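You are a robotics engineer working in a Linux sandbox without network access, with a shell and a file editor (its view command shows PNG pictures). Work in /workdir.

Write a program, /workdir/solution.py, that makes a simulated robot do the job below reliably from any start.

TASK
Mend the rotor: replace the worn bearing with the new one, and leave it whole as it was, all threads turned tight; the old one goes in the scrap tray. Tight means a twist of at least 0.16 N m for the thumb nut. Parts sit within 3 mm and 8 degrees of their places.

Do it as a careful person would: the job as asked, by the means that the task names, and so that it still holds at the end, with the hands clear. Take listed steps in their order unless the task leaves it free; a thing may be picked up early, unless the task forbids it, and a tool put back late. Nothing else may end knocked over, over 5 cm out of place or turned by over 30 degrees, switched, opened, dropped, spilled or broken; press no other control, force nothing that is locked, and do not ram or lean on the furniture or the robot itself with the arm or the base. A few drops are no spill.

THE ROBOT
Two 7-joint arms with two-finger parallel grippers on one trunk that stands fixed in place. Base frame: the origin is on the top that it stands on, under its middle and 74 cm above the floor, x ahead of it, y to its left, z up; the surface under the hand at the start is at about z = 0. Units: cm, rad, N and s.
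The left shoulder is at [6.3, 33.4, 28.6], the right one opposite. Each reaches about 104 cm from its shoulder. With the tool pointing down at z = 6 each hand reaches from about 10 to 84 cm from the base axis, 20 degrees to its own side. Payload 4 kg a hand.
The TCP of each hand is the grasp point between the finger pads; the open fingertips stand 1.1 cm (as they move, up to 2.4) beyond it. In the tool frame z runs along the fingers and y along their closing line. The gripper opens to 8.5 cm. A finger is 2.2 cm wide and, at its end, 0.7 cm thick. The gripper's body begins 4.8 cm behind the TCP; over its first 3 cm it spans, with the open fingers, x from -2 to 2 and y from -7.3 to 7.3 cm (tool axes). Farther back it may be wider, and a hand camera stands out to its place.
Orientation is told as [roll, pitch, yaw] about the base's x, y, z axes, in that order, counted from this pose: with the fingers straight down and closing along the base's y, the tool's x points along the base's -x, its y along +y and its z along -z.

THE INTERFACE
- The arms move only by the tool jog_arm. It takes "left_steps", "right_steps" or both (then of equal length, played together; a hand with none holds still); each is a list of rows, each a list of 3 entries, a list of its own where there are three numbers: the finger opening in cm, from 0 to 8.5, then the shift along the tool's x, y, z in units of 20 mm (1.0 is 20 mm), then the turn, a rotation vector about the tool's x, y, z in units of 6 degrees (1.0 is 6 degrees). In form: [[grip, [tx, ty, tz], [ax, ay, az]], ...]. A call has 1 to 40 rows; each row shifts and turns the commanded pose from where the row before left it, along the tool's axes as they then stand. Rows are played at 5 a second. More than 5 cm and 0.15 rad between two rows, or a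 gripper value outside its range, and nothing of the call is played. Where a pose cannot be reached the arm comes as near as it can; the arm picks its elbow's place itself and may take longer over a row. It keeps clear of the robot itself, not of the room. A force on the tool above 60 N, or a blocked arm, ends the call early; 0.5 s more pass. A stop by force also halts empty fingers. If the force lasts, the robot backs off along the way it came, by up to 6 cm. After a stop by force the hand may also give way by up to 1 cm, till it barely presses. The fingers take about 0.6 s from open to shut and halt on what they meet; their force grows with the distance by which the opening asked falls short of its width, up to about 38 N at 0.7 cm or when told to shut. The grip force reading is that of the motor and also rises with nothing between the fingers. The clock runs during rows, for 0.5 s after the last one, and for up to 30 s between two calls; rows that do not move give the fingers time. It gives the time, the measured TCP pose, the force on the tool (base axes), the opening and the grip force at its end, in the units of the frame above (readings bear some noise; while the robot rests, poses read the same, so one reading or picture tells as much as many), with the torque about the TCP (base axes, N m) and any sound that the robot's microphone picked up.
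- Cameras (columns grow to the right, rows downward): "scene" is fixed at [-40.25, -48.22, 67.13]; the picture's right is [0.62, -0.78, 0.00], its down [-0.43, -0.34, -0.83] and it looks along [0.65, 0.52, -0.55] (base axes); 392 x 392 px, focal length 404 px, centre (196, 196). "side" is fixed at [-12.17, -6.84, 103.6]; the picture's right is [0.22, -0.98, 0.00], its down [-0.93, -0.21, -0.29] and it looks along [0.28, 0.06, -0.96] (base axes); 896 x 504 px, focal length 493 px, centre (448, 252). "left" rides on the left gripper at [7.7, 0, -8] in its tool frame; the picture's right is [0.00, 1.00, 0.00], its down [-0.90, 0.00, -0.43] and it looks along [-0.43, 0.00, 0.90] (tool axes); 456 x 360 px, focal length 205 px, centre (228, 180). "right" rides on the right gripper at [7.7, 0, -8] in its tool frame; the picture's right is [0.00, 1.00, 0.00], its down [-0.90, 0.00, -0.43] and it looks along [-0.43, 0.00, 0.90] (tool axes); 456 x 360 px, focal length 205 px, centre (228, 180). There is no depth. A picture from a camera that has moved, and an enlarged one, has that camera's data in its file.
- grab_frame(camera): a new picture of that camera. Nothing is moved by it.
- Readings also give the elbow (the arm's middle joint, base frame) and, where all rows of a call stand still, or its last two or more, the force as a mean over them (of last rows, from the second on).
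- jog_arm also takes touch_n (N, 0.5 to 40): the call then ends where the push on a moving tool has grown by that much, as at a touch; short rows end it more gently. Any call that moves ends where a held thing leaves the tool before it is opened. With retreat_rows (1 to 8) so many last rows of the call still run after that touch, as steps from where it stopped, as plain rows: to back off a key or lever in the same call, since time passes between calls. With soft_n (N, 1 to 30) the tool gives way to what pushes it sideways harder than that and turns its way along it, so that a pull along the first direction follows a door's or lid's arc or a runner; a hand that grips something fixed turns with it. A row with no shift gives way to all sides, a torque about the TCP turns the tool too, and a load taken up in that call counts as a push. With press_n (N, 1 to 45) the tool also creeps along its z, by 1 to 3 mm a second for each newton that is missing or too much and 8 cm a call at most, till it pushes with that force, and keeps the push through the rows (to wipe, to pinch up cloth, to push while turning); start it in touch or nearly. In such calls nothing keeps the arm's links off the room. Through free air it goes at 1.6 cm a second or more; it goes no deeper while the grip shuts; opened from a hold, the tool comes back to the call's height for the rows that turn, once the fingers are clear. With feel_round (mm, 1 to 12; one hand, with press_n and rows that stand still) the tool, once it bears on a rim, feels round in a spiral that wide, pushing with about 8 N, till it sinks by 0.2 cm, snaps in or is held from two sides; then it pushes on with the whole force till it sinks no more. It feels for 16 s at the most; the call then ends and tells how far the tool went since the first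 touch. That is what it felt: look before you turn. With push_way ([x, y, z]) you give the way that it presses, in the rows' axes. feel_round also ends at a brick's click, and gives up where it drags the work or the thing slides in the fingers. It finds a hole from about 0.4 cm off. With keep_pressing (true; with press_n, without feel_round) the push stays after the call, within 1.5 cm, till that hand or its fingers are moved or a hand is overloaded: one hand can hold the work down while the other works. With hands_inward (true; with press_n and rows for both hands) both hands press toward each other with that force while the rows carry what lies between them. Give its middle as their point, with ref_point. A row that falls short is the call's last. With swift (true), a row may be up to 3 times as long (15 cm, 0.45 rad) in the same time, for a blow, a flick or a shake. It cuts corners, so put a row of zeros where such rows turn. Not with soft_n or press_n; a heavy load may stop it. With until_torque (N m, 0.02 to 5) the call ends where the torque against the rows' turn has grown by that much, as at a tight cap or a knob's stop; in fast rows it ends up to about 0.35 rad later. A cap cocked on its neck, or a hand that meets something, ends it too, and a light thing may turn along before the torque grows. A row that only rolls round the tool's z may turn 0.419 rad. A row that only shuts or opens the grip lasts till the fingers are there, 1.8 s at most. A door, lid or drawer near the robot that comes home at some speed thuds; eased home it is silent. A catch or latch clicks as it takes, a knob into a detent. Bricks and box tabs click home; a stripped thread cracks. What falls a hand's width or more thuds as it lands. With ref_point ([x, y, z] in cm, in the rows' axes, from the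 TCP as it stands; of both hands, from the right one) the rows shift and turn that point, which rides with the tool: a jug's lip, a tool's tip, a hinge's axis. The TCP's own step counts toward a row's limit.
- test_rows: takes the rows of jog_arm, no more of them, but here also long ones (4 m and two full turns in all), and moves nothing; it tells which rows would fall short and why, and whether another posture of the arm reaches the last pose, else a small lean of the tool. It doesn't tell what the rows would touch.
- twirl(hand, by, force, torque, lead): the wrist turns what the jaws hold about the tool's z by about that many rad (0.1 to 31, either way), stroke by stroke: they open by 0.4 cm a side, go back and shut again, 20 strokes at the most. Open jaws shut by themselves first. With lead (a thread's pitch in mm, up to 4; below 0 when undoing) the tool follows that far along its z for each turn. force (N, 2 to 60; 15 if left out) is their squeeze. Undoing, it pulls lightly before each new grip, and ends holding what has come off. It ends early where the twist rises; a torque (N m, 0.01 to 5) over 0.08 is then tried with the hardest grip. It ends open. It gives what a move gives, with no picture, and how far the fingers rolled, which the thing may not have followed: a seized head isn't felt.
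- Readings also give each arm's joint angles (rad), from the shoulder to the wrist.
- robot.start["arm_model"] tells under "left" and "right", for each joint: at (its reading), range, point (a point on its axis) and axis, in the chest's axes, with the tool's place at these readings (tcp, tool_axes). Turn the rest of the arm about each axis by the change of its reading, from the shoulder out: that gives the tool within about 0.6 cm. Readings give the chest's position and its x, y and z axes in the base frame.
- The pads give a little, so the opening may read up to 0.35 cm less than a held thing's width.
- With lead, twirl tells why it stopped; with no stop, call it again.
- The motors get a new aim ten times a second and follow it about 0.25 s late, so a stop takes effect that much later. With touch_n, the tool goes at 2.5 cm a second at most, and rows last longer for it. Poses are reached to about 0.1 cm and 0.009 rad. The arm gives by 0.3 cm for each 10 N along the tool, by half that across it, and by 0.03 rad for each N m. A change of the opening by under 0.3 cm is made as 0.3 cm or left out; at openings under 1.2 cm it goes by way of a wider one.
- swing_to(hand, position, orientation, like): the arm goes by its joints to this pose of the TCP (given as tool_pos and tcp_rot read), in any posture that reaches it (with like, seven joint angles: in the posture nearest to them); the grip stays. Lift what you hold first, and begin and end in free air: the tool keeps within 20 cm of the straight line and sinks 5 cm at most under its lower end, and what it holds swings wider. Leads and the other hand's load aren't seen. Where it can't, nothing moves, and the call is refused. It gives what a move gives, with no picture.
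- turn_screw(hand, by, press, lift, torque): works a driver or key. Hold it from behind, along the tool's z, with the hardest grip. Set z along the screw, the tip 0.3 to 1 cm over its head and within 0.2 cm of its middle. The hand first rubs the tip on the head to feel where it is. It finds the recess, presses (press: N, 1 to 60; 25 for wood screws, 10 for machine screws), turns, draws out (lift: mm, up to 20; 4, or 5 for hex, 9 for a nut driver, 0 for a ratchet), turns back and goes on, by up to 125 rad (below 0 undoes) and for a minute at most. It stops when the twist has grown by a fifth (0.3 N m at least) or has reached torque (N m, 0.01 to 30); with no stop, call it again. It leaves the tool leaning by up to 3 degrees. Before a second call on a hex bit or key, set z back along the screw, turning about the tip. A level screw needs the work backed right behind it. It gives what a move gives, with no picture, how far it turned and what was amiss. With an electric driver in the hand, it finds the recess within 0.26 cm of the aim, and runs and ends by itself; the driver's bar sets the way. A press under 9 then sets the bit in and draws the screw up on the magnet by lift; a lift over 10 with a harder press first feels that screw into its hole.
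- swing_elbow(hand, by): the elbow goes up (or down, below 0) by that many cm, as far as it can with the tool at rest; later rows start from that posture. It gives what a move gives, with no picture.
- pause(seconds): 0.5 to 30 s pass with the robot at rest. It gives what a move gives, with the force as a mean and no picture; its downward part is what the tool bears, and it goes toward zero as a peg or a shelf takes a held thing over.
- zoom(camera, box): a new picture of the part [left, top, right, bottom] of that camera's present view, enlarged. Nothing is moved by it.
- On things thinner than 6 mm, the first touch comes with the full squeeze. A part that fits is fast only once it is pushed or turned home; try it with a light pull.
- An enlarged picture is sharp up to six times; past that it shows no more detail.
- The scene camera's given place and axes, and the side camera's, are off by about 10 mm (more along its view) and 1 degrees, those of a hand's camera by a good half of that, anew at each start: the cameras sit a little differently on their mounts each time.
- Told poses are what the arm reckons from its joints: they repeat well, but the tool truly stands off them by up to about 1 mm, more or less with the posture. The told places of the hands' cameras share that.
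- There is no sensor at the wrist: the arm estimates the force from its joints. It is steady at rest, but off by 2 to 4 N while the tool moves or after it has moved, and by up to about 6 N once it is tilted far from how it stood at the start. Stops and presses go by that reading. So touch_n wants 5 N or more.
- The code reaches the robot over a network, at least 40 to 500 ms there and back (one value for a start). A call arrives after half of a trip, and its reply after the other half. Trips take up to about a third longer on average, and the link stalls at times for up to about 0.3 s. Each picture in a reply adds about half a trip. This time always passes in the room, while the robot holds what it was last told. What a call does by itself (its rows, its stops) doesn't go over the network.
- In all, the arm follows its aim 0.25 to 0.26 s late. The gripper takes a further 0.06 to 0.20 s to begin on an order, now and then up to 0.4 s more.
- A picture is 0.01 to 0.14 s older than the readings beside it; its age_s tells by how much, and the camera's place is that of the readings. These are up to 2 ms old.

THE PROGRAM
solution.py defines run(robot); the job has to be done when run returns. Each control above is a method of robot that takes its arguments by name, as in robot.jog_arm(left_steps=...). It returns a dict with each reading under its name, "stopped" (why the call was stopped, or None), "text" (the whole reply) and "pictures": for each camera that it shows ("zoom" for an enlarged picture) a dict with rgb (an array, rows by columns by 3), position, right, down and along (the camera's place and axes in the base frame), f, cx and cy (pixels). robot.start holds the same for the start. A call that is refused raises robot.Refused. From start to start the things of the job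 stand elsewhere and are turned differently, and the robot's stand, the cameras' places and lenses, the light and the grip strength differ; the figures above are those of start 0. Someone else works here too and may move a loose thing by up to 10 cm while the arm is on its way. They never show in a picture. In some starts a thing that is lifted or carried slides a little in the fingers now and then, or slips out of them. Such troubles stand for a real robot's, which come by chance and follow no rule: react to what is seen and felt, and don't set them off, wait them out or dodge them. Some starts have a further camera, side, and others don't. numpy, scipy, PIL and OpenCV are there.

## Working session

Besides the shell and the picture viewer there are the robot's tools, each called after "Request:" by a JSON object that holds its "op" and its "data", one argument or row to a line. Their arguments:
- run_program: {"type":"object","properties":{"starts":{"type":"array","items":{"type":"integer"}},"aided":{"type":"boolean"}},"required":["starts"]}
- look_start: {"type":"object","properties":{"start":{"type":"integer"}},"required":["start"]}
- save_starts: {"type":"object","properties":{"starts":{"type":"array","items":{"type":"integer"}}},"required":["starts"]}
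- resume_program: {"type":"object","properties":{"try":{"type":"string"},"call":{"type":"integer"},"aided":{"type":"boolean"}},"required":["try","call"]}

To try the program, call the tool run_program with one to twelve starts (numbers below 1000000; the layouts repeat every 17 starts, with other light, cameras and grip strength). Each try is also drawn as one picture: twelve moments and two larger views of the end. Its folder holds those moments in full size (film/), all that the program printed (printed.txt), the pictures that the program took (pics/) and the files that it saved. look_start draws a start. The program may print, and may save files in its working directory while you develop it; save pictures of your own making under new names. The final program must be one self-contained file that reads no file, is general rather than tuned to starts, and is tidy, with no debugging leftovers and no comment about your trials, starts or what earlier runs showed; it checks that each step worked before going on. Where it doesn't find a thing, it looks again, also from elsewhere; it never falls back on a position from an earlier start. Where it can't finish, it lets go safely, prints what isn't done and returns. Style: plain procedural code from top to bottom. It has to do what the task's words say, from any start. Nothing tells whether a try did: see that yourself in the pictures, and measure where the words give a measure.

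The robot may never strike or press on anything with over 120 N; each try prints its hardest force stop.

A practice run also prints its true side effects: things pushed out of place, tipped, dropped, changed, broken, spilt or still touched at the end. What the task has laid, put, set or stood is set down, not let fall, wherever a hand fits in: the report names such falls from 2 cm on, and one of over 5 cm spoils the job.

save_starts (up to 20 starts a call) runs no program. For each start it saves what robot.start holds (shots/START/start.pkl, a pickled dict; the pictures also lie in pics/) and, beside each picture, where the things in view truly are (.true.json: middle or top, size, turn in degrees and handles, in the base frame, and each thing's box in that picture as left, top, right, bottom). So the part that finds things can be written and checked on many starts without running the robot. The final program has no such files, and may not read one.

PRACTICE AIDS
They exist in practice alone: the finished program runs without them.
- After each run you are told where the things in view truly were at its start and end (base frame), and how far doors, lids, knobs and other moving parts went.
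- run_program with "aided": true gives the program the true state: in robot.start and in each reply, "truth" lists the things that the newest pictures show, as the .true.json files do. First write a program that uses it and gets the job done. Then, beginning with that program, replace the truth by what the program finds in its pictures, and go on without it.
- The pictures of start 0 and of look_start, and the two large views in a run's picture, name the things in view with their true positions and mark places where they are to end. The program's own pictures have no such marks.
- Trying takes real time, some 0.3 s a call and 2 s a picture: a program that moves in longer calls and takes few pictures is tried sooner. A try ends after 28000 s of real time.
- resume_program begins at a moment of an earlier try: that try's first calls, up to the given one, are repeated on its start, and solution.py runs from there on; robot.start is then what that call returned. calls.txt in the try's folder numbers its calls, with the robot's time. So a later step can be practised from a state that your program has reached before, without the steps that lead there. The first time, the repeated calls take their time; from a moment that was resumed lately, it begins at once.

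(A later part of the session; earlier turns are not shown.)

```bash
cd /workdir && cat src/c_plan.py
```

```text
# ---------------------------------------------------------------- room for the hand

def hand_spheres(opening):
    """Spheres (x, y, z, radius) in the tool frame that fill out the hand and the wrist."""
    tip, half = fingertip(opening), opening / 2
    spheres = [(0, 0, -9.5, 3.9), (0, 0, -13, 4.2), (8.3, 0, -9.3, 1.9), (5.5, 0, -10.5, 1.3), (-4.2, 0, -10, 2.2)]
    spheres += [(0, 0, z, 4.8) for z in (-17.5, -22, -26.5, -31)]
    for side in (-1, 1):
        spheres += [(x, side * (half + 0.35), tip - back, 0.6) for x in (-0.55, 0.55) for back in (0.6, 1.7, 2.8)]
        spheres += [(0, side * (half + 1.2), tip - 4.5, 1.6), (0, side * min(half + 2.0, 5.3), -4.8, 2.0),
                    (0, side * 3.2, -7.3, 2.3), (6, side * 2.6, -16, 2.1)]
    return np.array(spheres)


def part_spheres(name, yaw):
    """Spheres that fill out a part, from the middle of its top face."""
    part = PARTS[name]
    spheres = [(0, 0, -part.height / 2, part.radius)]
    if part.reach:
        radius = max(part.girth - 0.3, 0.9)
        spheres += [(*(heading(yaw) * along - UP * part.height / 2), radius)
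                    for along in np.linspace(radius - part.reach, part.reach - radius, 12)]
    return np.array(spheres)


def obstacles(job, skip):
    """All that is known to stand around, as upright slabs with round ends: (end, end, radius, foot, top)."""
    slabs = [((0, 0), (0, 0), 5.3, 0, 8.5), ((-9.3, 0), (4.3, 0), 2.8, 8.5, 10.5)]
    for hand, base in job.bases.items():
        slabs += [(base, base, 4.8, 0, 17), (base, base, 5.4, 17, 34 if hand == job.hand else 45)]
    if ROTOR not in skip and job.spindle is not None:
        slabs += [(job.spindle, job.spindle, radius, 0, top) for radius, top in ROTOR_SHAPE]
    for name, place in [*job.places.items(), *job.reserved.items()]:
        if name in skip or (ROTOR in skip and on_spindle(job, place)):
            continue
        if name == TRAY:
            along, across = heading(place.yaw) * TRAY_HALF[0], heading(place.yaw + 90) * TRAY_HALF[1]
            corners = place.face + np.array([along + across, along - across, -along - across, across - along])
            slabs += [(corners[index - 1], corners[index], 0.4, 0, TRAY_RIM) for index in range(4)]
        else:
            part, top = PARTS[name], place.face[2]
            arm = heading(place.yaw) * max(part.reach - part.girth, 0)
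            slabs += [(place.face, place.face, part.radius, top - part.height, top),
                      (place.face - arm, place.face + arm, part.girth, top - part.height, top)]
    return slabs


def on_spindle(job, place):
    return np.linalg.norm((place.face - job.spindle)[:2]) < 0.7


def mast_gaps(points):
    mast = MAST_HEAD - MAST_FOOT
    share = np.clip((points - MAST_FOOT) @ mast / (mast @ mast), 0, 1)
    return np.linalg.norm(points - MAST_FOOT - share[..., None] * mast, axis=-1) - 1.9


def gaps(job, points, skip, from_above=False):
    """The points' distances to the nearest obstacle; from above, heights don't count."""
    flat, height, nearest = points[..., 0] + 1j * points[..., 1], points[..., 2], mast_gaps(points)
    for first, last, radius, foot, top in obstacles(job, skip):
        first, line = complex(*first[:2]), complex(*last[:2]) - complex(*first[:2])
        share = np.clip(((flat - first) / line).real, 0, 1) if line else 0
        beside = abs(flat - first - share * line) - radius
        over = np.full_like(beside, -99) if from_above else np.maximum(height - top, foot - height)
        nearest = np.minimum(nearest, np.where((beside > 0) & (over > 0), np.hypot(beside, over),
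                                               np.maximum(beside, over)))
    return nearest


def beyond(corners, points):
    """How far the points lie outside of the corners' outline as seen from above, and in which direction."""
    sides = spatial.ConvexHull(np.array(corners)[:, :2]).equations
    over = points[..., :2] @ sides[:, :2].T + sides[:, 2]
    return over.max(-1), sides[over.argmax(-1), :2]


def wrist_azimuth(job, pos, axes):
    return azimuth(pos - HAND_LENGTH * axes[..., 2] - job.bases[job.hand])


def pose_costs(job, pos, axes, opening, hold=None, skip=()):
    """How bad each of many poses is, by its room and by how near the arm comes to its limits, elbow up."""
    shoulder = at_height(job.bases[job.hand], SHOULDER_HEIGHT)
    wrist = pos - HAND_LENGTH * axes[:, :, 2]
    span, facing = np.linalg.norm(wrist - shoulder, axis=1), wrist_azimuth(job, pos, axes)
    slope = np.arcsin((wrist - shoulder)[:, 2] / span) + np.arccos(
        np.clip((UPPER_ARM ** 2 + span ** 2 - FOREARM ** 2) / (2 * UPPER_ARM * span), -1, 1))
    elbow = shoulder + UPPER_ARM * (heading(facing) * np.cos(slope)[:, None] + UP * np.sin(slope)[:, None])
    ahead, left = (wrist - elbow) / FOREARM, heading(facing + 90)
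    turn = np.stack([np.cross(left, ahead), left, ahead], 1) @ axes  # of the hand against the forearm
    swivel, bend = abs(azimuth(turn[:, :, 2])), np.degrees(np.arccos(np.clip(turn[:, 2, 2], -1, 1)))
    roll = abs(wrapped(azimuth(axes[:, :, 1]) + 90 - facing))

    spheres = hand_spheres(opening)
    if hold:
        load = part_spheres(hold.name, -hold.skew)
        load[:, :3] = hold.offset + load[:, :3] @ attitude(0, hold.tilt)
        spheres = np.vstack([spheres, load])
    forearm = wrist[:, None] + (elbow - wrist)[:, None] * np.array([0.2, 0.4, 0.6, 0.8, 1.0])[:, None]
    points = np.hstack([pos[:, None] + spheres[:, :3] @ axes.transpose(0, 2, 1), forearm])
    radii = np.append(spheres[:, 3], np.full(5, 4.5))
    room = (gaps(job, points, skip) - radii).min(1)

    cost = np.maximum(3 - room, 0) ** 2 / 3
    cost += np.maximum(np.maximum(28 - span, span - 67), 0) / 2 + np.maximum(abs(azimuth(turn[:, 2])) - 140, 0) / 12
    cost += np.maximum(25 - bend, 0) / 2 + np.maximum(swivel - 100, 0) / 10  # a straight wrist may flip over
    arm, idle = points[:, radii > 4.4], next(base for hand, base in job.bases.items() if hand != job.hand)
    cost += 2 * np.maximum(14.5 - np.linalg.norm((arm - idle)[..., :2], axis=-1).min(1), 0)
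    cost += np.maximum(12 - mast_gaps(arm[:, 2:]).min(1), 0)  # the elbow would swing out to dodge the mast
    cost += np.clip(beyond(job.indoors + job.table, arm)[0].max(1) + 2, 0, 15) ** 2 / 8  # a wall may stand there
    cost += UNFIT * ((room < 0.15) | (span < 24.8) | (span > 72.3) | (abs(facing) > 165))
    cost += UNFIT * ((swivel > 150) | (bend > 114) | (roll > 169))
    if job.big_room is not None:
        beside = np.where(points[..., 2] - radii < 29, map_value(job, job.big_room, points) - radii, 99).min(1)
        cost += np.minimum(np.maximum(4 - beside, 0) ** 2 / 2, 30)
    return cost


def site_costs(job, hold, face, yaws, skip, loaded=False):
    """How bad it is to work on a part at that place with each of the yaws, going straight down and up."""
    pos, axes = hold_pose(hold, face, yaws)
    if ROTOR in skip and hold.name in (WORN, NEW) and not hold.tilt:
        return np.full(len(pos), UNFIT)  # a bearing sits so low that the palm has to lean past the spindle
    lifted = loaded or ROTOR not in skip
    way_up = (TRAVEL_HEIGHT - pos[:, 2:]) * UP
    return np.max([pose_costs(job, pos + share * way_up, axes, hold.width + FINGER_GAP, hold if load else None, skip)
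                   for share, load in ((0, loaded), (1 / 3, lifted), (1, lifted))], 0)


def turns_to(job, pos, axes):
    """By how much the yaw has to change to get to the pose(s) without passing the wrist's stop."""
    yaw, facing = yaw_and_tilt(job.axes)[0], wrist_azimuth(job, job.pos, job.axes)
    joint = np.degrees(reading(job, "joint angles")[6]) * job.senses[job.hand]
    roll = joint + wrapped(yaw - facing - joint)
    new_facing = wrist_azimuth(job, pos, axes)
    return new_facing - facing + wrapped(azimuth(axes[..., 1]) + 90 - new_facing) - roll


def candidate_routes(start, end):
    """Ways between two states (x, y, z, yaw, tilt) that bulge out, turn early or late and may stand the hand upright.

    Each is a list of states, two to a row.
    """
    share = np.linspace(0, 1, 25)
    midway = np.minimum(1.3 * np.sin(np.pi * share), 1)
    bulges = [(0, 0)] + [(size, yaw) for size in (7, 14, 22, 30) for yaw in range(0, 360, 45)]
    timings = np.clip([share, 2 * share, 2 * share - 1, 2 * share - 0.5], 0, 1)
    for (size, yaw), timing, upright in product(bulges, timings, range(1 + (abs(start[4] + end[4]) > 30))):
        progress = np.clip(0.5 + (share - 0.5) * (1 + size / 45), 0, 1)
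        route = start + (end - start) * np.column_stack([progress, progress, share, timing, timing])
        route[:, :3] += size * heading(yaw) * midway[:, None]
        route[:, 4] *= 1 - 0.75 * upright * midway
        steps = np.diff(route, axis=0)
        rows = np.maximum(np.linalg.norm(steps[:, :3], axis=1) / 4, np.linalg.norm(steps[:, 3:], axis=1) / 7.8)
        rows = np.r_[0, np.cumsum(rows + 1e-6)]
        marks = np.linspace(0, rows[-1], 2 * int(rows[-1]) + 3)
        yield np.column_stack([np.interp(marks, rows, column) for column in route.T])


def find_route(job, pos, axes, then=()):
    """A clear way to the pose, as a list of poses, that the arm can follow and go on from; or None."""
    start = np.r_[job.pos, yaw_and_tilt(job.axes)]
    end = np.r_[pos, start[3] + turns_to(job, pos, axes), yaw_and_tilt(axes)[1]]
    ranked = []
    for route in candidate_routes(start, end):
        if len(ranked) > 2 and 0.04 * len(route) > ranked[2][0]:
            continue
        costs = pose_costs(job, route[:, :3], attitude(route[:, 3], route[:, 4]), job.held.width if job.held else 5.5,
                           job.held)
        worst, excess = costs.max() - max(costs[0], costs[-1]), np.maximum(costs - min(costs[0], costs[-1]), 0)
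        overhang = max(beyond(job.table, route)[0].max(), 0) if job.held else 0
        if worst < 20:
            ranked.append((worst + 2 * excess.mean() + 0.2 * overhang + 0.04 * len(route), route))
            ranked.sort(key=lambda entry: entry[0])
    for _, route in ranked[:3]:
        poses = [(state[:3], attitude(*state[3:])) for state in route[2::2]]
        if in_reach(job, poses[::-3][::-1] + list(then)):
            return poses
    return None


# ---------------------------------------------------------------- moving

def reading(job, name):
    return np.array(job.reply[f"{job.hand}_{name}"], float)


def read_pose(job):
    job.pos = reading(job, "tool_pos")
    job.axes = Rotation.from_euler("xyz", reading(job, "tcp_rot")).as_matrix() @ attitude(180)


def rows_through(job, poses, step, turn):
    """Rows that lead the tool through the poses, each at most so long (cm) and turning so much (rad).

    The arm keeps its aim in whole tenths of a millimetre. So do the rows, or the rounding would add up.
    """
    pos, axes, rows = job.pos.round(2), job.axes, []
    for next_pos, next_axes in poses:
        spin = Rotation.from_matrix(axes.T @ next_axes).as_rotvec()
        count = int(max(np.linalg.norm(next_pos - pos) / step, np.linalg.norm(spin) / turn)) + 1
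        for point in np.linspace(pos, next_pos, count + 1)[1:].round(2):
            rows.append([float(job.opening), (axes.T @ (point - pos) / 2).tolist(),
                         (np.degrees(spin) / count / 6).tolist()])
            pos, axes = point, axes @ Rotation.from_rotvec(spin / count).as_matrix()
    return rows


def in_reach(job, poses):
    rows = rows_through(job, poses, 15, 0.6)
    return "every row is in reach" in job.robot.test_rows(**{f"{job.hand}_steps": rows[:40]})["text"]


def move(job, poses, step=4.5, turn=0.145, still=0, **guards):
    """Lead the tool through the poses; tells whether it got to the end."""
    rows = rows_through(job, poses, step, turn) + [[float(job.opening), [0, 0, 0], [0, 0, 0]]] * still
    job.pos, job.axes = poses[-1]
    for first in range(0, len(rows), 40):
        job.reply = job.robot.jog_arm(**{f"{job.hand}_steps": rows[first:first + 40]}, **guards)
        arrived = not job.reply["stopped"] and "out of reach" not in job.reply["text"]
        if not arrived:
            read_pose(job)
            break
    if job.held and (reading(job, "width") < 0.7 * job.held.width or "left the tool" in job.reply["text"]):
        raise Slipped
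    if job.reply["stopped"] and not guards:
        job.bumps += 1
        if job.bumps > 3:
            raise Stuck("the hand keeps running into something")
    return arrived


def shift(job, by, **options):
    return move(job, [(job.pos + by, job.axes)], **options)


def set_fingers(job, opening):
    job.opening = opening
    shift(job, 0)


def rise(job, **guards):
    """Go straight up to the height of travel; tells whether the hand is about there."""
    top = at_height(job.pos, TRAVEL_HEIGHT)
    if job.pos[2] < top[2] - 0.3:
        way = [(at_height(job.pos, min(job.pos[2] + 1.5, top[2])), job.axes), (top, job.axes)]
        move(job, way, step=0.5 if guards else 3.0, **guards)
    return job.pos[2] > top[2] - 1.8


def lower(job, height):
    """Feel the way down to where the TCP should come to rest; tells how far above that it is held up."""
    push = 7
    for _ in range(6):
        before = job.pos[2]
        near = before < height + 0.75
        goal = at_height(job.pos, height - 0.6 if near else height + 0.5)
        if move(job, [(goal, job.axes)], step=0.13 if near else 0.5, touch_n=push - 2 * near):
            if near:
                break
        elif job.pos[2] < height + 0.2 or (push > 7 and job.pos[2] > before - 0.2):
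            break
        else:
            push = 12
    return reading(job, "tool_pos")[2] - height


def swing(job, pos, axes, joints):
    """Go to the pose in the posture nearest to these joint angles, if the arm can."""
    turn = Rotation.from_matrix(axes @ attitude(180).T).as_euler("xyz")
    with suppress(job.robot.Refused):
        job.reply = job.robot.swing_to(hand=job.hand, position=pos.tolist(), orientation=turn.tolist(),
                                       like=[float(angle) for angle in joints])
        read_pose(job)


def arm_at(job, joints):
    """By the arm's model: a point on each joint and then the TCP; each joint's axis and then the tool's three."""
    model = job.robot.start["arm_model"][job.hand]
    points = np.vstack([model["point"], model["tcp"]]) + job.robot.start["chest position"]
    lines = np.vstack([model["axis"], model["tool_axes"]])
    for index in range(6, -1, -1):
        turn = cv2.Rodrigues(lines[index] * (joints[index] - model["at"][index]))[0]
        points[index:] = points[index] + (points[index:] - points[index]) @ turn.T
        lines[index:] = lines[index:] @ turn.T
    return points, lines


def solve_joints(job, joints, pos, axes, free=True):
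    """The joint angles at a pose close by, with the least change of the free joints, as the arm finds them."""
    for _ in range(3):
        points, lines = arm_at(job, joints)
        miss = np.r_[(pos - points[7]) / 100, Rotation.from_matrix(axes @ lines[7:]).as_rotvec()]
        rates = np.hstack([np.cross(lines[:7], points[7] - points[:7]) / 100, lines[:7]]).T * free
        joints = joints + rates.T @ np.linalg.solve(rates @ rates.T + 1e-4 * np.eye(6), miss)
    return joints


def elbow_stray(job, joints):
    """How far the elbow is to one side of the line from shoulder to wrist; twice that where a wall may stand."""
    elbow, _, wrist = arm_at(job, joints)[0][3:6]
    base, outside = job.bases[job.hand], beyond(job.indoors + job.table, elbow)[0] > 0
    return abs((elbow - base) @ heading(azimuth(wrist - base) + 90)) * (1 + outside)


def mend_posture(job):
    """Bring the elbow back up if it has strayed, by untwisting the upper arm, and the wrist if it has flipped over."""
    joints, pose = reading(job, "joint angles"), (job.pos, job.axes)
    if elbow_stray(job, joints) < 5 and joints[5] > 0:
        return
    for twist in np.linspace(joints[2], 0, 9):
        joints[2] = twist
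        joints = solve_joints(job, joints, *pose, np.arange(7) != 2)
    if joints[5] > 0:
        return swing(job, *pose, joints)
    joints[4:] = wrapped(joints[4:] * [1, -1, 1] + [np.pi, 0, np.pi], 2 * np.pi)
    shift(job, 5 * UP)
    swing(job, job.pos, job.axes, joints)
    move(job, [pose])


def travel(job, route):
    """Follow a route, halting to mend the posture now and then, and where the elbow would stray or the wrist flip."""
    while route:
        joints = before = reading(job, "joint angles")
        for count, pose in enumerate(route[:10], 1):
            joints = solve_joints(job, joints, *pose)
            if count > 2 and (elbow_stray(job, joints) > 8 or joints[5] < 0 < before[5]):
                break
        if not move(job, route[:count]):
            return False
        mend_posture(job)
        route = route[count:]
    return True


def go_to_best(job, pos, axes, costs, drop=0.0, hover=0.0, tries=10):
    """Travel to the best of the poses from which the tool can also sink by drop, and sink until hover is left."""
    if not rise(job):
        return None
    drop = np.broadcast_to(drop, len(pos))
    for index in np.argsort(costs + abs(turns_to(job, pos, axes)) / 150)[:tries]:
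        if costs[index] >= UNFIT:
            break
        route = find_route(job, pos[index], axes[index], [(pos[index] - drop[index] * UP, axes[index])])
        if route and hover is None:
            return index
        if route and travel(job, route) and shift(job, min(hover - drop[index], 0) * UP):
            read_pose(job)
            return index
    return None


def approach(job, hold, face, yaws, skip, hover=None):
    """Go over a place, in two legs if need be, and tell the yaw chosen, or None. Without hover, only try it out."""
    yaws = np.atleast_1d(yaws)
    pos, axes = hold_pose(hold, face, yaws)
    above = np.column_stack([pos[:, :2], np.full(len(pos), TRAVEL_HEIGHT)])
    costs = site_costs(job, hold, face, yaws, skip, loaded=bool(job.held) and ROTOR not in skip)
    index = go_to_best(job, above, axes, costs, TRAVEL_HEIGHT - pos[:, 2], hover)
    if index is None and hover is not None and costs.min() < UNFIT and look_down(job, face, 28):
        index = go_to_best(job, above, axes, costs, TRAVEL_HEIGHT - pos[:, 2], hover)
    return None if index is None else yaws[index]


def look_down(job, point, height=24, yaws=ALL_YAWS, back=3):
    """A wide picture that shows the point clear of the fingers; or None if the hand can't get there.

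    An upright hand stands so many cm back from the point, a leaning one farther.
    """
    choices = [(at_height(point - (back - 0.35 * tilt + behind) * heading(yaw) + beside * heading(yaw + 90), height),
                attitude(yaw, tilt), 0.3 * np.hypot(behind, beside) + abs(tilt) / 15)
               for yaw in yaws for tilt in ([job.held.tilt] if job.held else [0, -25])
               for behind in (-4, 0, 7) for beside in (-14, -7, 0, 7, 14)]
    pos, axes, dislike = (np.array(column) for column in zip(*choices))
    if go_to_best(job, pos, axes, dislike + pose_costs(job, pos, axes, 5.5, job.held)) is None:
        return None
    view = grab(job)
    view.pos, view.tool, view.opening = job.pos, job.axes, reading(job, "width")
    return view


def stand_aside(job):
    """Stretch the arm up over its base, leaning away from the rotor if that is close by."""
    shift(job, max(32 - job.pos[2], 0) * UP)
    base = job.bases[job.hand]
    facing = azimuth(job.spindle - base)
    start, yaw = wrist_azimuth(job, job.pos, job.axes), yaw_and_tilt(job.axes)[0]
    swivel = Rotation.from_euler("zyz", [-facing, -75, facing], degrees=True).as_matrix()
    blend = Slerp([0, 1], Rotation.from_matrix([job.axes, swivel @ attitude(yaw + facing - start)]))
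    wrists = np.linspace(job.pos - HAND_LENGTH * job.axes[:, 2], at_height(base + 16 * heading(facing), 97), 11)
    way = [(wrist + HAND_LENGTH * axes[:, 2], axes)
           for wrist, axes in zip(wrists, blend(np.linspace(0, 1, 11)).as_matrix())]
    move(job, way[1:])
    joints = reading(job, "joint angles")
    job.parked[job.hand] = SimpleNamespace(way=way, joints=joints)
    if np.linalg.norm(job.spindle - base) < 14:
        sense = job.senses[job.hand]
        axes = attitude(facing, -90) @ Rotation.from_euler("z", -joints[6] * sense).as_matrix()
        swing(job, at_height(base + 15.6 * heading(facing), 98), axes,
              [np.radians(facing) * sense, -0.44, 0, 0.52, 0, 1.49, joints[6]])


def use_hand(job, hand):
    job.hand = hand
    job.opening = min(float(reading(job, "width")), 8.5)
    read_pose(job)


def change_hands(job, hand):
    """Stand the other arm aside and get this one ready to work."""
    for other in job.bases:
        if other != hand and other not in job.parked:
            use_hand(job, other)
            stand_aside(job)
    if hand != job.hand:
        use_hand(job, hand)
    if hand in job.parked:
        parked = job.parked.pop(hand)
        if np.linalg.norm(job.pos - parked.way[-1][0]) > 10:
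            swing(job, *parked.way[-1], parked.joints)
        move(job, parked.way[::-1])
```

```bash
cd /workdir && wc -c src/d_job.py && head -c 28000 src/d_job.py
```

```text
30791 src/d_job.py
# ---------------------------------------------------------------- finding things and planning

def best_spots(job, views, name):
    spots = [(doubt + (0 if job.spindle is None else np.linalg.norm(place - job.spindle) / 60), place)
             for view in views for doubt, place in colour_spots(job, view, name)]
    return [place for doubt, place in sorted(spots, key=lambda spot: spot[0]) if doubt < 1.9]


def search_views(job, middle):
    """Pictures from the fixed cameras, then from the hand at one point after another round the middle."""
    for camera in job.fixed_cameras:
        yield grab(job, camera)
    for aside in [np.zeros(3)] + [20 * heading(yaw) for yaw in (0, 60, 120, -60, -120)]:
        view = look_down(job, middle + aside, 34)
        if view:
            yield view


def find_rotor(job, views):
    spots = best_spots(job, views, NUT)
    if not spots:
        shift(job, max(38 - job.pos[2], 0) * UP)
        spots = next(filter(None, (best_spots(job, [view], NUT) for view in search_views(job, 20 * heading(0)))), None)
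    if not spots:
        raise Stuck("the rotor's nut is nowhere to be seen")
    job.spindle = at_height(spots[0], 0)


def hand_cost(job, hand):
    """How badly a hand gets at the spindle and at the things on the table."""
    trial = supposing(job, hand=hand)
    sites = [(2, name, job.spindle + PARTS[name].top * UP) for name in (NUT, WASH, WORN)]
    sites += [(1, NEW, guesses[0]) for guesses in job.first_guesses.values() if guesses]
    total = np.linalg.norm(job.spindle - job.bases[hand]) / 100
    for weight, name, face in sites:
        costs = np.min([hold.dislike + site_costs(trial, hold, face, ALL_YAWS, [ROTOR]) for hold in HOLDS[name]], 0)
        total += weight * (min(costs.min(), 20) + np.minimum(costs, 10).mean())
    return total


def fit_camera(job, sightings):
    """Fit the spindle's place and the way the hand's camera sits to the pixels at which the nut was seen."""
    def misses(x):
        job.mount_fault[job.hand] = x[:6]
        nut = np.append(x[6:], SPINDLE_TOP)
        seen = [(project(job, view, nut) - pixel) / view.f * np.linalg.norm(nut - view.origin) / 0.04
                for view, pixel in sightings]
        return np.concatenate(seen + [x[:3] / 0.6, x[3:6] / 0.01])

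    fit = optimize.least_squares(misses, np.r_[np.zeros(6), job.spindle[:2]], loss="soft_l1", f_scale=2)
    job.mount_fault[job.hand], job.spindle = fit.x[:6], np.append(fit.x[6:], 0)


def sight_nut(job, sightings, search):
    face = at_height(job.spindle, SPINDLE_TOP)
    view = close_up(job, face, search + 2)
    face = find_face(job, view, NUT, face, search)
    if face is not None:
        sightings.append((view, project(job, view, face)))
        fit_camera(job, sightings)


def survey(job):
    """Look at the rotor from all round, first from high up, then from close by."""
    facing = azimuth(job.spindle - job.bases[job.hand])
    side = np.sign(reading(job, "joint angles")[6] * job.senses[job.hand]) or 1
    sectors = [facing + side * middle + np.array([0, -15, 15]) for middle in (120, 0, -120)]
    sightings = []
    job.opening = 6.0
    shift(job, max(36 - job.pos[2], 0) * UP)
    for yaws in sectors:
        view = look_down(job, job.spindle, 36, yaws, back=0)
        if view is None:
            continue
        job.overviews.append(view)
        spots = best_spots(job, [view], NUT)
        if spots and not sightings:
            job.spindle = at_height(spots[0], 0)
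        sight_nut(job, sightings, 1.5)
    if not sightings:
        raise Stuck("the nut isn't where it seemed to be")
    update_map(job)
    for yaws, along in zip(sectors[::-1], (4, -4, 0)):
        for hold in HOLDS[NUT]:
            face = at_height(job.spindle, SPINDLE_TOP)
            yaw = approach(job, hold, face + 3 * UP, np.r_[yaws, yaws[0] - 30, yaws[0] + 30], [ROTOR], 0)
            if yaw is not None:
                sight_nut(job, sightings, 1.0)
                if approach(job, hold, face + 0.4 * UP - along * heading(yaw), yaw, [ROTOR], 0) is not None:
                    sight_nut(job, sightings, 1.0)
                break
    if len(sightings) < 4:
        raise Stuck("the nut can't be seen from enough sides")
    for name in STACK + [WORN]:
        face = at_height(job.spindle, PARTS[name].top)
        yaw = arm_yaw(job, job.overviews, name, face) if PARTS[name].reach else 0
        job.places[name], job.seats[name] = SimpleNamespace(face=face, yaw=yaw), SimpleNamespace(face=face, yaw=yaw)
    job.seats[NEW] = job.seats[WORN]


def recognise(job, view, name, guess, search, yaw):
    """The place of a thing that lies within so many cm of the guess in a picture of the hand's camera, or None."""
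    if name == TRAY:
        return find_outline(job, view, name, guess)
    face = find_face(job, view, name, at_height(guess, PARTS[name].height), search)
    if face is None:
        return None
    return SimpleNamespace(face=face, yaw=arm_yaw(job, [view], name, face, yaw) if PARTS[name].reach else 0)


def locate(job, name, guesses, yaw=0):
    """Find a thing on the table: over each guess first, then wherever any camera shows it.

    The ends of a spray arm look alike; it is taken to point about as it last did. A part that was lost over the
    spindle and shows nowhere has slid down it.
    """
    def over(guess):
        for back, turns in ((3, ALL_YAWS), (7, ALL_YAWS[3:-2])):
            view = look_down(job, guess, back=back, yaws=yaw_and_tilt(job.axes)[0] + turns)
            place = view and recognise(job, view, name, guess, 13, yaw)
            if view and not job.held:
                job.overviews.append(view)
            if place:
                if name != TRAY and np.linalg.norm((place.face - job.spindle)[:2]) < 2.5:
                    place.face = job.seats[name].face
                job.places[name] = place
                return True
        return False

    job.places.pop(name, None)
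    if any(over(guess) for guess in guesses[:2]):
        return
    for view in search_views(job, guesses[0] if guesses else job.spindle):
        if name == TRAY or PARTS[name].colour:
            hints = best_spots(job, [view], name)
        else:
            place = view.camera == job.hand and recognise(job, view, name, job.pos, 22, yaw)
            hints = [place.face] if place else []
        if any(over(hint) for hint in hints[:1]):
            return
    if name == TRAY or not guesses or np.linalg.norm((guesses[0] - job.spindle)[:2]) > 3:
        raise OutOfReach(f"the {name} is nowhere to be seen")
    job.places[name] = SimpleNamespace(face=job.seats[name].face, yaw=yaw)


def yaws_for(hold, place):
    return np.array([place.yaw + hold.skew]) if PARTS[hold.name].reach else ALL_YAWS


def tray_place(job):
    return SimpleNamespace(face=at_height(job.places[TRAY].face, TRAY_FLOOR + PARTS[WORN].height), yaw=0)


def hold_cost(job, hold, place, skip):
    return hold.dislike + site_costs(job, hold, place.face, yaws_for(hold, place), skip).min()


def choose_hold(job, name, place, skip):
    """The best way to hold a part at that place, with a strong liking for the way that is in use."""
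    liked = job.held or job.holds.get(name)
    holds = sorted(HOLDS[name], key=lambda hold: hold_cost(job, hold, place, skip) - DETOUR * (hold is liked))
    for attempt, hold in enumerate(holds[:1] + holds):
        if attempt == 1:
            look_down(job, place.face, 28)
        if approach(job, hold, place.face, yaws_for(hold, place), skip) is not None:
            return hold
    raise OutOfReach(f"the hand can't get at the {name}")


def choose_strokes(job):
    """The way to hold the nut and the range of yaws through which the hand can turn it."""
    face, best = job.seats[NUT].face, (0, None)
    for hold in HOLDS[NUT]:
        yaws = azimuth(job.spindle - job.bases[job.hand]) + np.arange(-180, 181, 10)
        costs = site_costs(job, hold, face, yaws, [ROTOR])
        runs, count = ndimage.label(costs < 6)
        if not count:
            continue
        run = yaws[runs == np.bincount(runs[runs > 0]).argmax()]
        run = run[max(len(run) - 23, 0) // 2:][:23]
        middle = approach(job, hold, face, run[len(run) // 4:len(run) - len(run) // 4:2], [ROTOR])
        if middle is None:
            continue
        pos, axes = hold_pose(hold, face, middle)
        route = find_route(job, at_height(pos, TRAVEL_HEIGHT), axes)[::-4][::-1] + [(pos, axes)]
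        ends = []
        for end in (run[0], run[-1]):
            while abs(end - middle) > 5 and not in_reach(
                    job, route + [hold_pose(hold, face, yaw) for yaw in np.linspace(middle, end, 12)]):
                end -= 10 * np.sign(end - middle)
            ends.append(end)
        merit = ends[1] - ends[0] - 15 * hold.dislike
        if merit > best[0]:
            best = merit, (hold, ends)
        if merit >= 150:
            break
    if not best[1]:
        raise Stuck("the hand has no room to turn the nut")
    job.holds[NUT], job.stroke = best[1]


def feel_table(job, point):
    """Touch down with the shut fingers; tells whether the table reaches the point, or None if the hand doesn't."""
    place = SimpleNamespace(face=at_height(point, PARTS[RING].height))
    job.opening = 0
    for hold in HOLDS[RING][:2]:
        if hold_cost(job, hold, place, STACK) < 8 and approach(job, hold, place.face, ALL_YAWS, STACK, 2.0) is not None:
            found = lower(job, hold_pose(hold, place.face, 0)[0][2] + 0.03) > -0.35
            rise(job)
            return found
    return None


def rate_spots(job, name, holds):
    """Places and yaws for a part on bare table, and how bad each is for the room around it and for these holds."""
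    part, spheres, later = PARTS[name], part_spheres(name, 0), supposing(job, reserved=job.spots)
    faces = level_grid(at_height(job.spindle, part.height), 40, 2).reshape(-1, 3)
    faces = faces[map_value(job, job.bare_room, faces) > part.radius + 1]
    yaws = ALL_YAWS if part.reach else np.zeros(1)
    faces, yaws = np.repeat(faces, len(yaws), 0), np.tile(yaws, len(faces))
    outline = faces[:, None] + heading(yaws)[:, None] * spheres[:, :1]
    room = np.minimum(gaps(later, outline, [name], from_above=True), map_value(job, job.bare_room, outline) + 1.5)
    room = (np.minimum(room, np.linalg.norm(outline - job.spindle, axis=-1) - 7) - spheres[:, 3]).min(1)
    faces, yaws, room = faces[room > 2.2], yaws[room > 2.2], room[room > 2.2]
    leeway = gaps(supposing(job, places=job.seats), faces, [], from_above=True)
    costs = np.maximum(5 - room, 0) ** 2 / 3 + np.maximum(13 - leeway, 0) / 2
    costs += np.linalg.norm(faces - job.spindle, axis=1) / 12 + abs(wrapped(yaws - job.seats[name].yaw)) / 75
    costs += sum(np.maximum(20 - np.linalg.norm(faces - base, axis=1), 0) / 2 for base in job.bases.values())
    swept = np.linspace(job.bases[job.hand], np.linspace(job.spindle, faces, 8), 8) + 48 * UP
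    costs += np.maximum(8 - mast_gaps(swept).min((0, 1)), 0)
    for hold in holds:
        skews = [hold.skew] if part.reach else ALL_YAWS[::3]
        costs += np.min([site_costs(later, hold, faces, yaws + skew, [name], loaded=True) for skew in skews], 0)
    return faces, yaws, costs


def can_bring(job, hold, spot):
    return approach(supposing(job, held=hold), hold, spot.face, yaws_for(hold, spot), [hold.name]) is not None


def choose_spot(job, *holds):
    """Set aside a piece of table where a part can be held in these ways; tells whether there is one.

    Where the table's edge isn't known, an empty hand feels for it.
    """
    name = holds[0].name
    faces, yaws, costs = rate_spots(job, name, holds)
    for _ in range(30):
        outside, outward = beyond(job.table, faces)
        outside += PARTS[name].radius + 0.5
        totals = costs + np.where(outside > 0, UNFIT if job.held else 1 + outside / 6, 0)
        for edge, direction in job.edges:
            totals += UNFIT * (outside > 0) * ((faces - edge) @ direction > 0.3 * np.linalg.norm(faces - edge, axis=1))
        if not len(totals) or totals.min() >= UNFIT:
            break
        best = totals.argmin()
        spot, direction = SimpleNamespace(face=faces[best], yaw=yaws[best]), np.append(outward[best], 0)
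        point = spot.face + direction * (PARTS[name].radius + 4.5)
        if not job.held:
            approach(job, holds[0], job.seats[name].face, yaws_for(holds[0], job.seats[name]), [ROTOR], 99)
        reachable = all(can_bring(job, hold, spot) for hold in holds)
        if reachable and outside[best] <= 0:
            job.spots[name] = spot
            return True
        found = feel_table(job, point) if reachable else None
        near = np.linalg.norm(faces - spot.face, axis=1) < 5
        if not reachable:
            costs[near & (abs(wrapped(yaws - spot.yaw)) < 40)] = UNFIT
        elif found is None:
            costs[near & (outside > 0)] = UNFIT
        elif found:
            job.table += list(point - 2 * direction + heading(ALL_YAWS[::6]))
        else:
            job.edges.append((spot.face - 2 * direction, direction))
    return False


def plan(job):
    for name in (NEW, TRAY):
        locate(job, name, best_spots(job, job.overviews, name) or job.first_guesses[name])
    update_map(job)
    feet = [(np.zeros(3), 5), (job.spindle, 4), (job.places[NEW].face, 2), (job.places[TRAY].face, 3.5)]
    for middle, radius in feet + [(base, 4.5) for base in job.bases.values()]:
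        job.table += list(middle + radius * heading(ALL_YAWS[::3]))
    for name in (WASH, RINSE, RING, SPACER, WORN, NEW):
        job.holds[name] = choose_hold(job, name, job.seats[name], [ROTOR])
    for name in (WASH, RINSE):
        hold, seat = job.holds[name], job.seats[name]
        yaws = seat.yaw + np.array([0, -3, 3])  # an arm that touches the robot goes back on a little clear of it
        seat.yaw = yaws[(site_costs(job, hold, seat.face, yaws + hold.skew, [ROTOR], loaded=True) >= UNFIT).argmin()]
    choose_strokes(job)
    for name in (WASH, RINSE, NUT, RING, SPACER):
        if not choose_spot(job, job.holds[name]):
            raise Stuck(f"there is no room to lay down the {name}")


# ---------------------------------------------------------------- handling the parts

def grip(job, hold):
    """Shut the fingers; tells whether they have the part between them."""
    set_fingers(job, 0)
    if abs(reading(job, "width") - hold.width) < 0.4:
        job.held = hold
    else:
        set_fingers(job, hold.width + FINGER_GAP)
    return bool(job.held)


def let_go(job):
    """Open the fingers where the part rests, and note its place."""
    hold, job.held = job.held, None
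    place = SimpleNamespace(face=job.pos + job.axes @ hold.offset, yaw=yaw_and_tilt(job.axes)[0] - hold.skew)
    if not on_spindle(job, place):
        place.face[2] = PARTS[hold.name].height
    elif hold.name != NUT:
        place.face = job.seats[hold.name].face
    job.places[hold.name] = place
    set_fingers(job, hold.width + FINGER_GAP)


def draw_off(job):
    """Draw the held part up off the spindle; tells whether it is clear.

    An arm that is held beside its hub may sag in the fingers until it jams. Then the hand leans to level it.
    """
    hold = job.held
    for _ in range(3):
        if rise(job, touch_n=12):
            return True
        yaw, tilt = yaw_and_tilt(job.axes)
        axes = attitude(yaw, tilt - 4 * np.sign(hold.along))
        move(job, [(job.pos + (job.axes - axes) @ hold.offset, axes)], turn=0.03)
    return rise(job, touch_n=20)


def reach_for(job, hold, yaw):
    """From just over a part, have a close look, go down and shut the fingers; tells whether they have it."""
    name, part, place = hold.name, PARTS[hold.name], job.places[hold.name]
    face = job.seats[name].face
    if not on_spindle(job, place):
        face = find_face(job, close_up(job, place.face, part.radius + 1.5), name, place.face, 1.5)
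        if face is None:
            return False
        face[2] = max(face[2], part.height)
    if part.reach:
        yaw = arm_yaw(job, [grab(job)], name, face, place.yaw, 12) + hold.skew
    pos, axes = hold_pose(hold, face, yaw)
    move(job, [(pos + 2.6 * UP, axes)])
    move(job, [(pos, axes)], step=0.5, touch_n=9)
    return job.pos[2] < pos[2] + 0.4 and grip(job, hold)


def pick(job, name):
    """Grip a part and lift it clear. If it isn't there it is looked for, and a hold that fails is liked less."""
    place = job.places[name]
    mounted = on_spindle(job, place)
    skip = [ROTOR if mounted else name]
    hold = choose_hold(job, name, place, skip)
    job.opening = hold.width + FINGER_GAP
    yaw = approach(job, hold, place.face, yaws_for(hold, place), skip, 3.2)
    if yaw is not None:
        if not reach_for(job, hold, yaw):
            return locate(job, name, [place.face], place.yaw)
        height = job.pos[2]
        if draw_off(job) if mounted else rise(job):
            return
        lower(job, height)
        let_go(job)
    hold.dislike += DETOUR / 2 + 1


def take(job, name):
    """Get a part into the hand from the spindle or the table."""
    if name not in job.places:
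        locate(job, name, [])
    for _ in range(6):
        if name != NUT or not on_spindle(job, job.places[NUT]):
            pick(job, name)
        elif not undo_nut(job):
            locate(job, NUT, [job.spindle])
        if job.held:
            del job.places[name]
            return
    raise OutOfReach(f"the {name} can't be gripped")


def set_down(job, place, skip):
    """Set the held part down at a place; tells whether it came to rest there."""
    hold = job.held
    yaw = approach(job, hold, place.face, yaws_for(hold, place), skip, 3.3)
    if yaw is None or not -0.5 < lower(job, hold_pose(hold, place.face, yaw)[0][2]) < PARTS[hold.name].bite:
        return False
    let_go(job)
    rise(job)
    return True


def lay_aside(job):
    """Lay the held part on the table, if possible where it can be taken in the way that is needed next."""
    name = job.held.name
    regrip = job.held is not job.holds[name]
    if regrip:
        job.spots.pop(name, None)
    for _ in range(4):
        found = name in job.spots or regrip and choose_spot(job, job.held, job.holds[name])
        if not (found or choose_spot(job, job.held)):
            break
        if set_down(job, job.spots[name], [name]):
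            return True
        taken = job.spots.pop(name).face
        grid = level_grid(job.spindle, MAP_HALF, MAP_STEP)
        job.bare_room = np.minimum(job.bare_room, np.maximum(np.linalg.norm(grid - taken, axis=-1) - 6, 0))
    raise Stuck(f"the {name} can't be laid down")


def scrap(job):
    """Lay the held bearing in the tray; tells whether it is seen to lie there."""
    locate(job, TRAY, [job.places[TRAY].face])
    job.holds[WORN] = choose_hold(job, WORN, tray_place(job), [])
    if job.held is not job.holds[WORN] or not set_down(job, tray_place(job), []):
        return False
    laid = job.places[WORN].face
    locate(job, TRAY, [laid])
    tray = job.places[TRAY]
    face = find_face(job, job.overviews[-1], WORN, tray_place(job).face, 5)
    if face is not None and (abs((face - tray.face) @ heading(tray.yaw + np.array([0, 90])).T) < TRAY_HALF - 1.5).all():
        return True
    locate(job, WORN, [laid])
    return False


def centre_over_spindle(job, yaws):
    """Bring the held part over the spindle by sight; tells whether it still sits in the fingers as it should."""
    hold = job.held
    if hold is not job.holds[hold.name] or approach(job, hold, job.seats[hold.name].face, yaws, [ROTOR], 99) is None:
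        return False
    expected = job.pos + job.axes @ hold.offset
    face = find_face(job, close_up(job, expected, PARTS[hold.name].radius + 1), hold.name, expected, 1.0)
    if face is None or np.linalg.norm(face - expected) > 0.3:
        return False
    goal = at_height(job.spindle, SPINDLE_TOP + PARTS[hold.name].height + 0.8)
    return shift(job, goal - (face + expected) / 2, step=2.0)


def slide_on(job, face, slack):
    """Slide the held part down the spindle, feeling round if it is held up; tells whether its top got to face."""
    height = hold_pose(job.held, face, 0)[0][2]
    short = lower(job, height)
    if short > slack:
        shift(job, 0, press_n=8, feel_round=3, push_way=(-UP @ job.axes).tolist())
        read_pose(job)
        short = lower(job, height)
    return -0.5 < short < slack


def mount(job):
    """Put the held part on its seat; tells whether it sits right. A hold that keeps failing is given up."""
    hold, name, seat = job.held, job.held.name, job.seats[job.held.name]
    job.holds[name] = choose_hold(job, name, seat, [ROTOR])
    if not (centre_over_spindle(job, yaws_for(hold, seat)) and slide_on(job, seat.face, 0.6)):
        hold.dislike += DETOUR / 2 + 1
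        job.holds[name] = choose_hold(job, name, seat, [ROTOR])
        return False
    let_go(job)
    if not rise(job):
        return False
    if PARTS[name].reach:
        job.places[name].yaw = arm_yaw(job, [grab(job)], name, seat.face, seat.yaw, 20)
        return abs(job.places[name].yaw - seat.yaw) < 3.2
    return True


def find_again(job):
    """Look for the part that has slipped from the fingers, unless it must have slid back down the spindle."""
    name, yaw = job.held.name, yaw_and_tilt(job.axes)[0] - job.held.skew
    print(f"The {name} has slipped from the fingers.")
    last = SimpleNamespace(face=job.pos + job.axes @ job.held.offset, yaw=yaw)
    job.held = None
    set_fingers(job, 6.0)
    if on_spindle(job, last) and last.face[2] < SPINDLE_TOP + PARTS[name].height + 1:
        job.places[name] = SimpleNamespace(face=job.seats[name].face, yaw=yaw)
    else:
        locate(job, name, [last.face], yaw)


def carry(job, name, deliver):
    """Take a part and deliver it. After a slip it is looked for, after a miss laid down, and then taken anew."""
    for _ in range(8):
        try:
            take(job, name)
            if deliver(job):
                return
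            if job.held:
                lay_aside(job)
        except Slipped:
            find_again(job)
    raise Stuck(f"the {name} didn't get to its place")


def fitted(job):
    """The parts that are on the spindle above the bearing, from the top down."""
    return [name for name in STACK if name in job.places and on_spindle(job, job.places[name])]


def carry_anyhow(job, name, deliver):
    """Carry a part. If it has got under the spray arms, take them off for as long as it takes to fetch it."""
    try:
        if deliver is not lay_aside or name in fitted(job):
            carry(job, name, deliver)
    except OutOfReach:
        others = fitted(job)
        if job.held or name in others or not others:
            raise
        for other in others + [name]:
            carry(job, other, lay_aside)
        if deliver is not lay_aside:
            for other in others[::-1]:
                carry(job, other, mount)
            carry(job, name, deliver)


# ---------------------------------------------------------------- the nut

def turn_hand(job, face, start, end, **guards):
    """Turn the hand about the spindle between two yaws; a held nut follows its thread. Tells the yaw reached."""
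    hold = job.holds[NUT]
    lead = PITCH / 360 if job.held else 0
    yaws = np.linspace(start, end, int(abs(end - start) / (8 if hold.tilt else 14)) + 2)
    poses = [hold_pose(hold, face + UP * lead * (yaw - start), yaw) for yaw in yaws]
    if not move(job, poses, turn=0.145 if hold.tilt else 0.4, **guards):
        end = (start + end) / 2 + wrapped(yaw_and_tilt(job.axes)[0] - (start + end) / 2)
    face += UP * lead * (end - start)
    return end


def nut_is_free(job):
    """Pull lightly at the held nut."""
    pos, before = job.pos, reading(job, "contact_force")[2]
    shift(job, 0.35 * UP, still=2)
    free = reading(job, "contact_force")[2] > min(before, 0) - 5
    free = free and shift(job, 0.8 * UP, step=0.3, touch_n=10)
    if not free:
        move(job, [(pos, job.axes)])
    return free


def undo_nut(job):
    """Turn the nut off stroke by stroke and keep hold of it; tells whether the fingers found it."""
    hold, (first, last) = job.holds[NUT], job.stroke
    face = job.seats[NUT].face + UP * PITCH * job.nut_turns
    job.opening = hold.width + FINGER_GAP
    if approach(job, hold, face, (first + last) / 2, [ROTOR], 2.0) is None:
        raise Stuck("the hand can't get at the nut")
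    turn_hand(job, face + 2 * UP, (first + last) / 2, first)
    move(job, [hold_pose(hold, face, first)], step=0.5, touch_n=9)
    while job.nut_turns < 10:
        if not grip(job, hold):
            return False
        yaw = turn_hand(job, face, first, last)
        job.nut_turns += (yaw - first) / 360
        if nut_is_free(job):
            return True
        let_go(job)
        turn_hand(job, face, yaw, first)
    raise Stuck("the nut doesn't come off")


def start_nut(job):
    """Set the held nut on the spindle and turn it until the thread has caught; tells whether it has."""
    hold, (first, last) = job.held, job.stroke
    if not centre_over_spindle(job, last):
        return False
    for _ in range(1 + int(720 / (last - first))):
        if not slide_on(job, job.seats[NUT].face + UP * PITCH * job.nut_turns, 0.35):
            return False
        shift(job, -0.2 * UP)
        yaw = turn_hand(job, job.pos + job.axes @ hold.offset, last, first, until_torque=0.5)
        shift(job, 0.2 * UP)
        if not nut_is_free(job):
            let_go(job)
            return True
        turn_hand(job, job.pos + job.axes @ hold.offset, yaw, last)
    return False


def tighten_nut(job):
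    """Run the nut down, then nip it up until it is felt to bear a firm twist.

    The torque reading shifts whenever the arm moves, so it takes several nips to be sure.
    """
    hold, (first, last) = job.holds[NUT], job.stroke
    face = at_height(job.spindle, job.places[NUT].face[2])
    yaw = (first + last) / 2 + wrapped(yaw_and_tilt(job.axes)[0] - (first + last) / 2)
    turns, nips, firmness = 0, 0, 0
    while turns < job.nut_turns + 2:
        if yaw < first + 8:
            yaw = turn_hand(job, face, yaw, last)
        if not grip(job, hold):
            raise Stuck("the nut can't be gripped")
        goal = yaw - 8 if nips else first
        guards = {} if nips else {"until_torque": float(np.clip(reading(job, "grasp_force") / 100, 0.22, 0.35))}
        reached = turn_hand(job, face, yaw, goal, still=2, **guards)
        face[2] = max(face[2], SPINDLE_TOP)
        turns, yaw, twist = turns + (yaw - reached) / 360, reached, reading(job, "moment")[2]
        let_go(job)
        twist -= reading(job, "moment")[2]
        firmness = max(firmness + twist - 0.12, 0)
        if firmness > 0.8:
            return
        nips = 4 if twist > 0.18 or reached != goal else max(nips - 1, 0)
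    raise Stuck("the nut isn't felt to be tight")


def check_rotor(job):
    """Look whether the nut is down where it was and both arms point as they did."""
    face = job.seats[NUT].face
    view = look_down(job, job.spindle, 24, back=-4)
    if view:
        seen = find_face(job, close_up(job, face, 3), NUT, face, 1.0)
        if seen is None or np.linalg.norm(seen - face) > 0.2:
            raise Stuck("the nut isn't seen down on its seat")
        for name in (RINSE, WASH):
            seat = job.seats[name]
            if abs(arm_yaw(job, [view], name, seat.face, seat.yaw, 20) - seat.yaw) > 7:
                raise Stuck(f"the {name} doesn't point as it did")


# ---------------------------------------------------------------- the job

def new_job(robot):
    start = robot.start
    job = SimpleNamespace(robot=robot, reply=start, hand="right", held=None, bumps=0, bases={}, senses={}, parked={},
                          lenses={}, white={}, mount_fault={}, overviews=[], big_room=None, bare_room=None, table=[],
                          indoors=[], edges=[], spindle=None, places={}, seats={}, spots={}, reserv
```

```bash
cd /workdir && tail -c +28001 src/d_job.py
```

```text
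ed={}, holds={},
                          stroke=None, nut_turns=0.0)
    job.fixed_cameras = [camera for camera in ("scene", "side") if camera in start["pictures"]]
    for hand in ("left", "right"):
        use_hand(job, hand)
        model, lens = start["arm_model"][hand], make_view(job, start["pictures"][hand], hand)
        job.bases[hand] = at_height(np.add(model["point"][0], start["chest position"]), 0)
        job.senses[hand] = np.sign(model["axis"][0][2])
        lens.origin, lens.axes = job.axes.T @ (lens.origin - job.pos), job.axes.T @ lens.axes
        job.lenses[hand] = lens
        for point in (job.bases[hand], reading(job, "elbow"), job.pos):
            job.indoors += list(point + 5 * heading(ALL_YAWS[::3]))
    job.indoors += [MAST_HEAD] + [np.array(start["pictures"][camera]["position"]) for camera in job.fixed_cameras]
    return job


def get_ready(job):
    views = [make_view(job, picture, camera) for camera, picture in job.robot.start["pictures"].items()]
    find_rotor(job, views)
    job.first_guesses = {name: best_spots(job, views, name) for name in (NEW, TRAY)}
    for hand in sorted(job.bases, key=lambda hand: hand_cost(job, hand)):
        change_hands(job, hand)
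        try:
            survey(job)
            return plan(job)
        except Stuck as trouble:
            print(f"With the {hand} hand {trouble}.")
            job.spots.clear()
            job.holds.clear()
    raise Stuck("neither hand can do the job")


def give_up(job):
    """Lay down what is in the hand, if there is room for it, and draw the hand back."""
    job.bumps = min(job.bumps, 3)
    try:
        if job.held:
            lay_aside(job)
    except Slipped:
        job.held = None
    except Stuck:
        print(f"The {job.held.name} stays in the hand.")
    with suppress(Stuck, Slipped):
        rise(job)


def run(robot):
    job = new_job(robot)
    steps = [("find the things and plan", get_ready)]
    steps += [(f"take off the {name}", carry_anyhow, name, lay_aside) for name in STACK]
    steps += [(f"put the {WORN} in the {TRAY}", carry, WORN, scrap)]
    steps += [(f"fit the {name}", carry_anyhow, name, mount) for name in [NEW] + STACK[:0:-1]]
    steps += [("start the thumb nut", carry_anyhow, NUT, start_nut), ("tighten the thumb nut", tighten_nut),
              ("check the rotor", check_rotor)]
    for index, (_, action, *details) in enumerate(steps):
        try:
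            action(job, *details)
        except (Stuck, Slipped, robot.Refused) as trouble:
            print(f"Stopped: {str(trouble) or 'a part has slipped'}.")
            print("Not done:", "; ".join(step[0] for step in steps[index:]) + ".")
            give_up(job)
            return
    print("The rotor is mended and the worn bearing lies in the scrap tray.")
```

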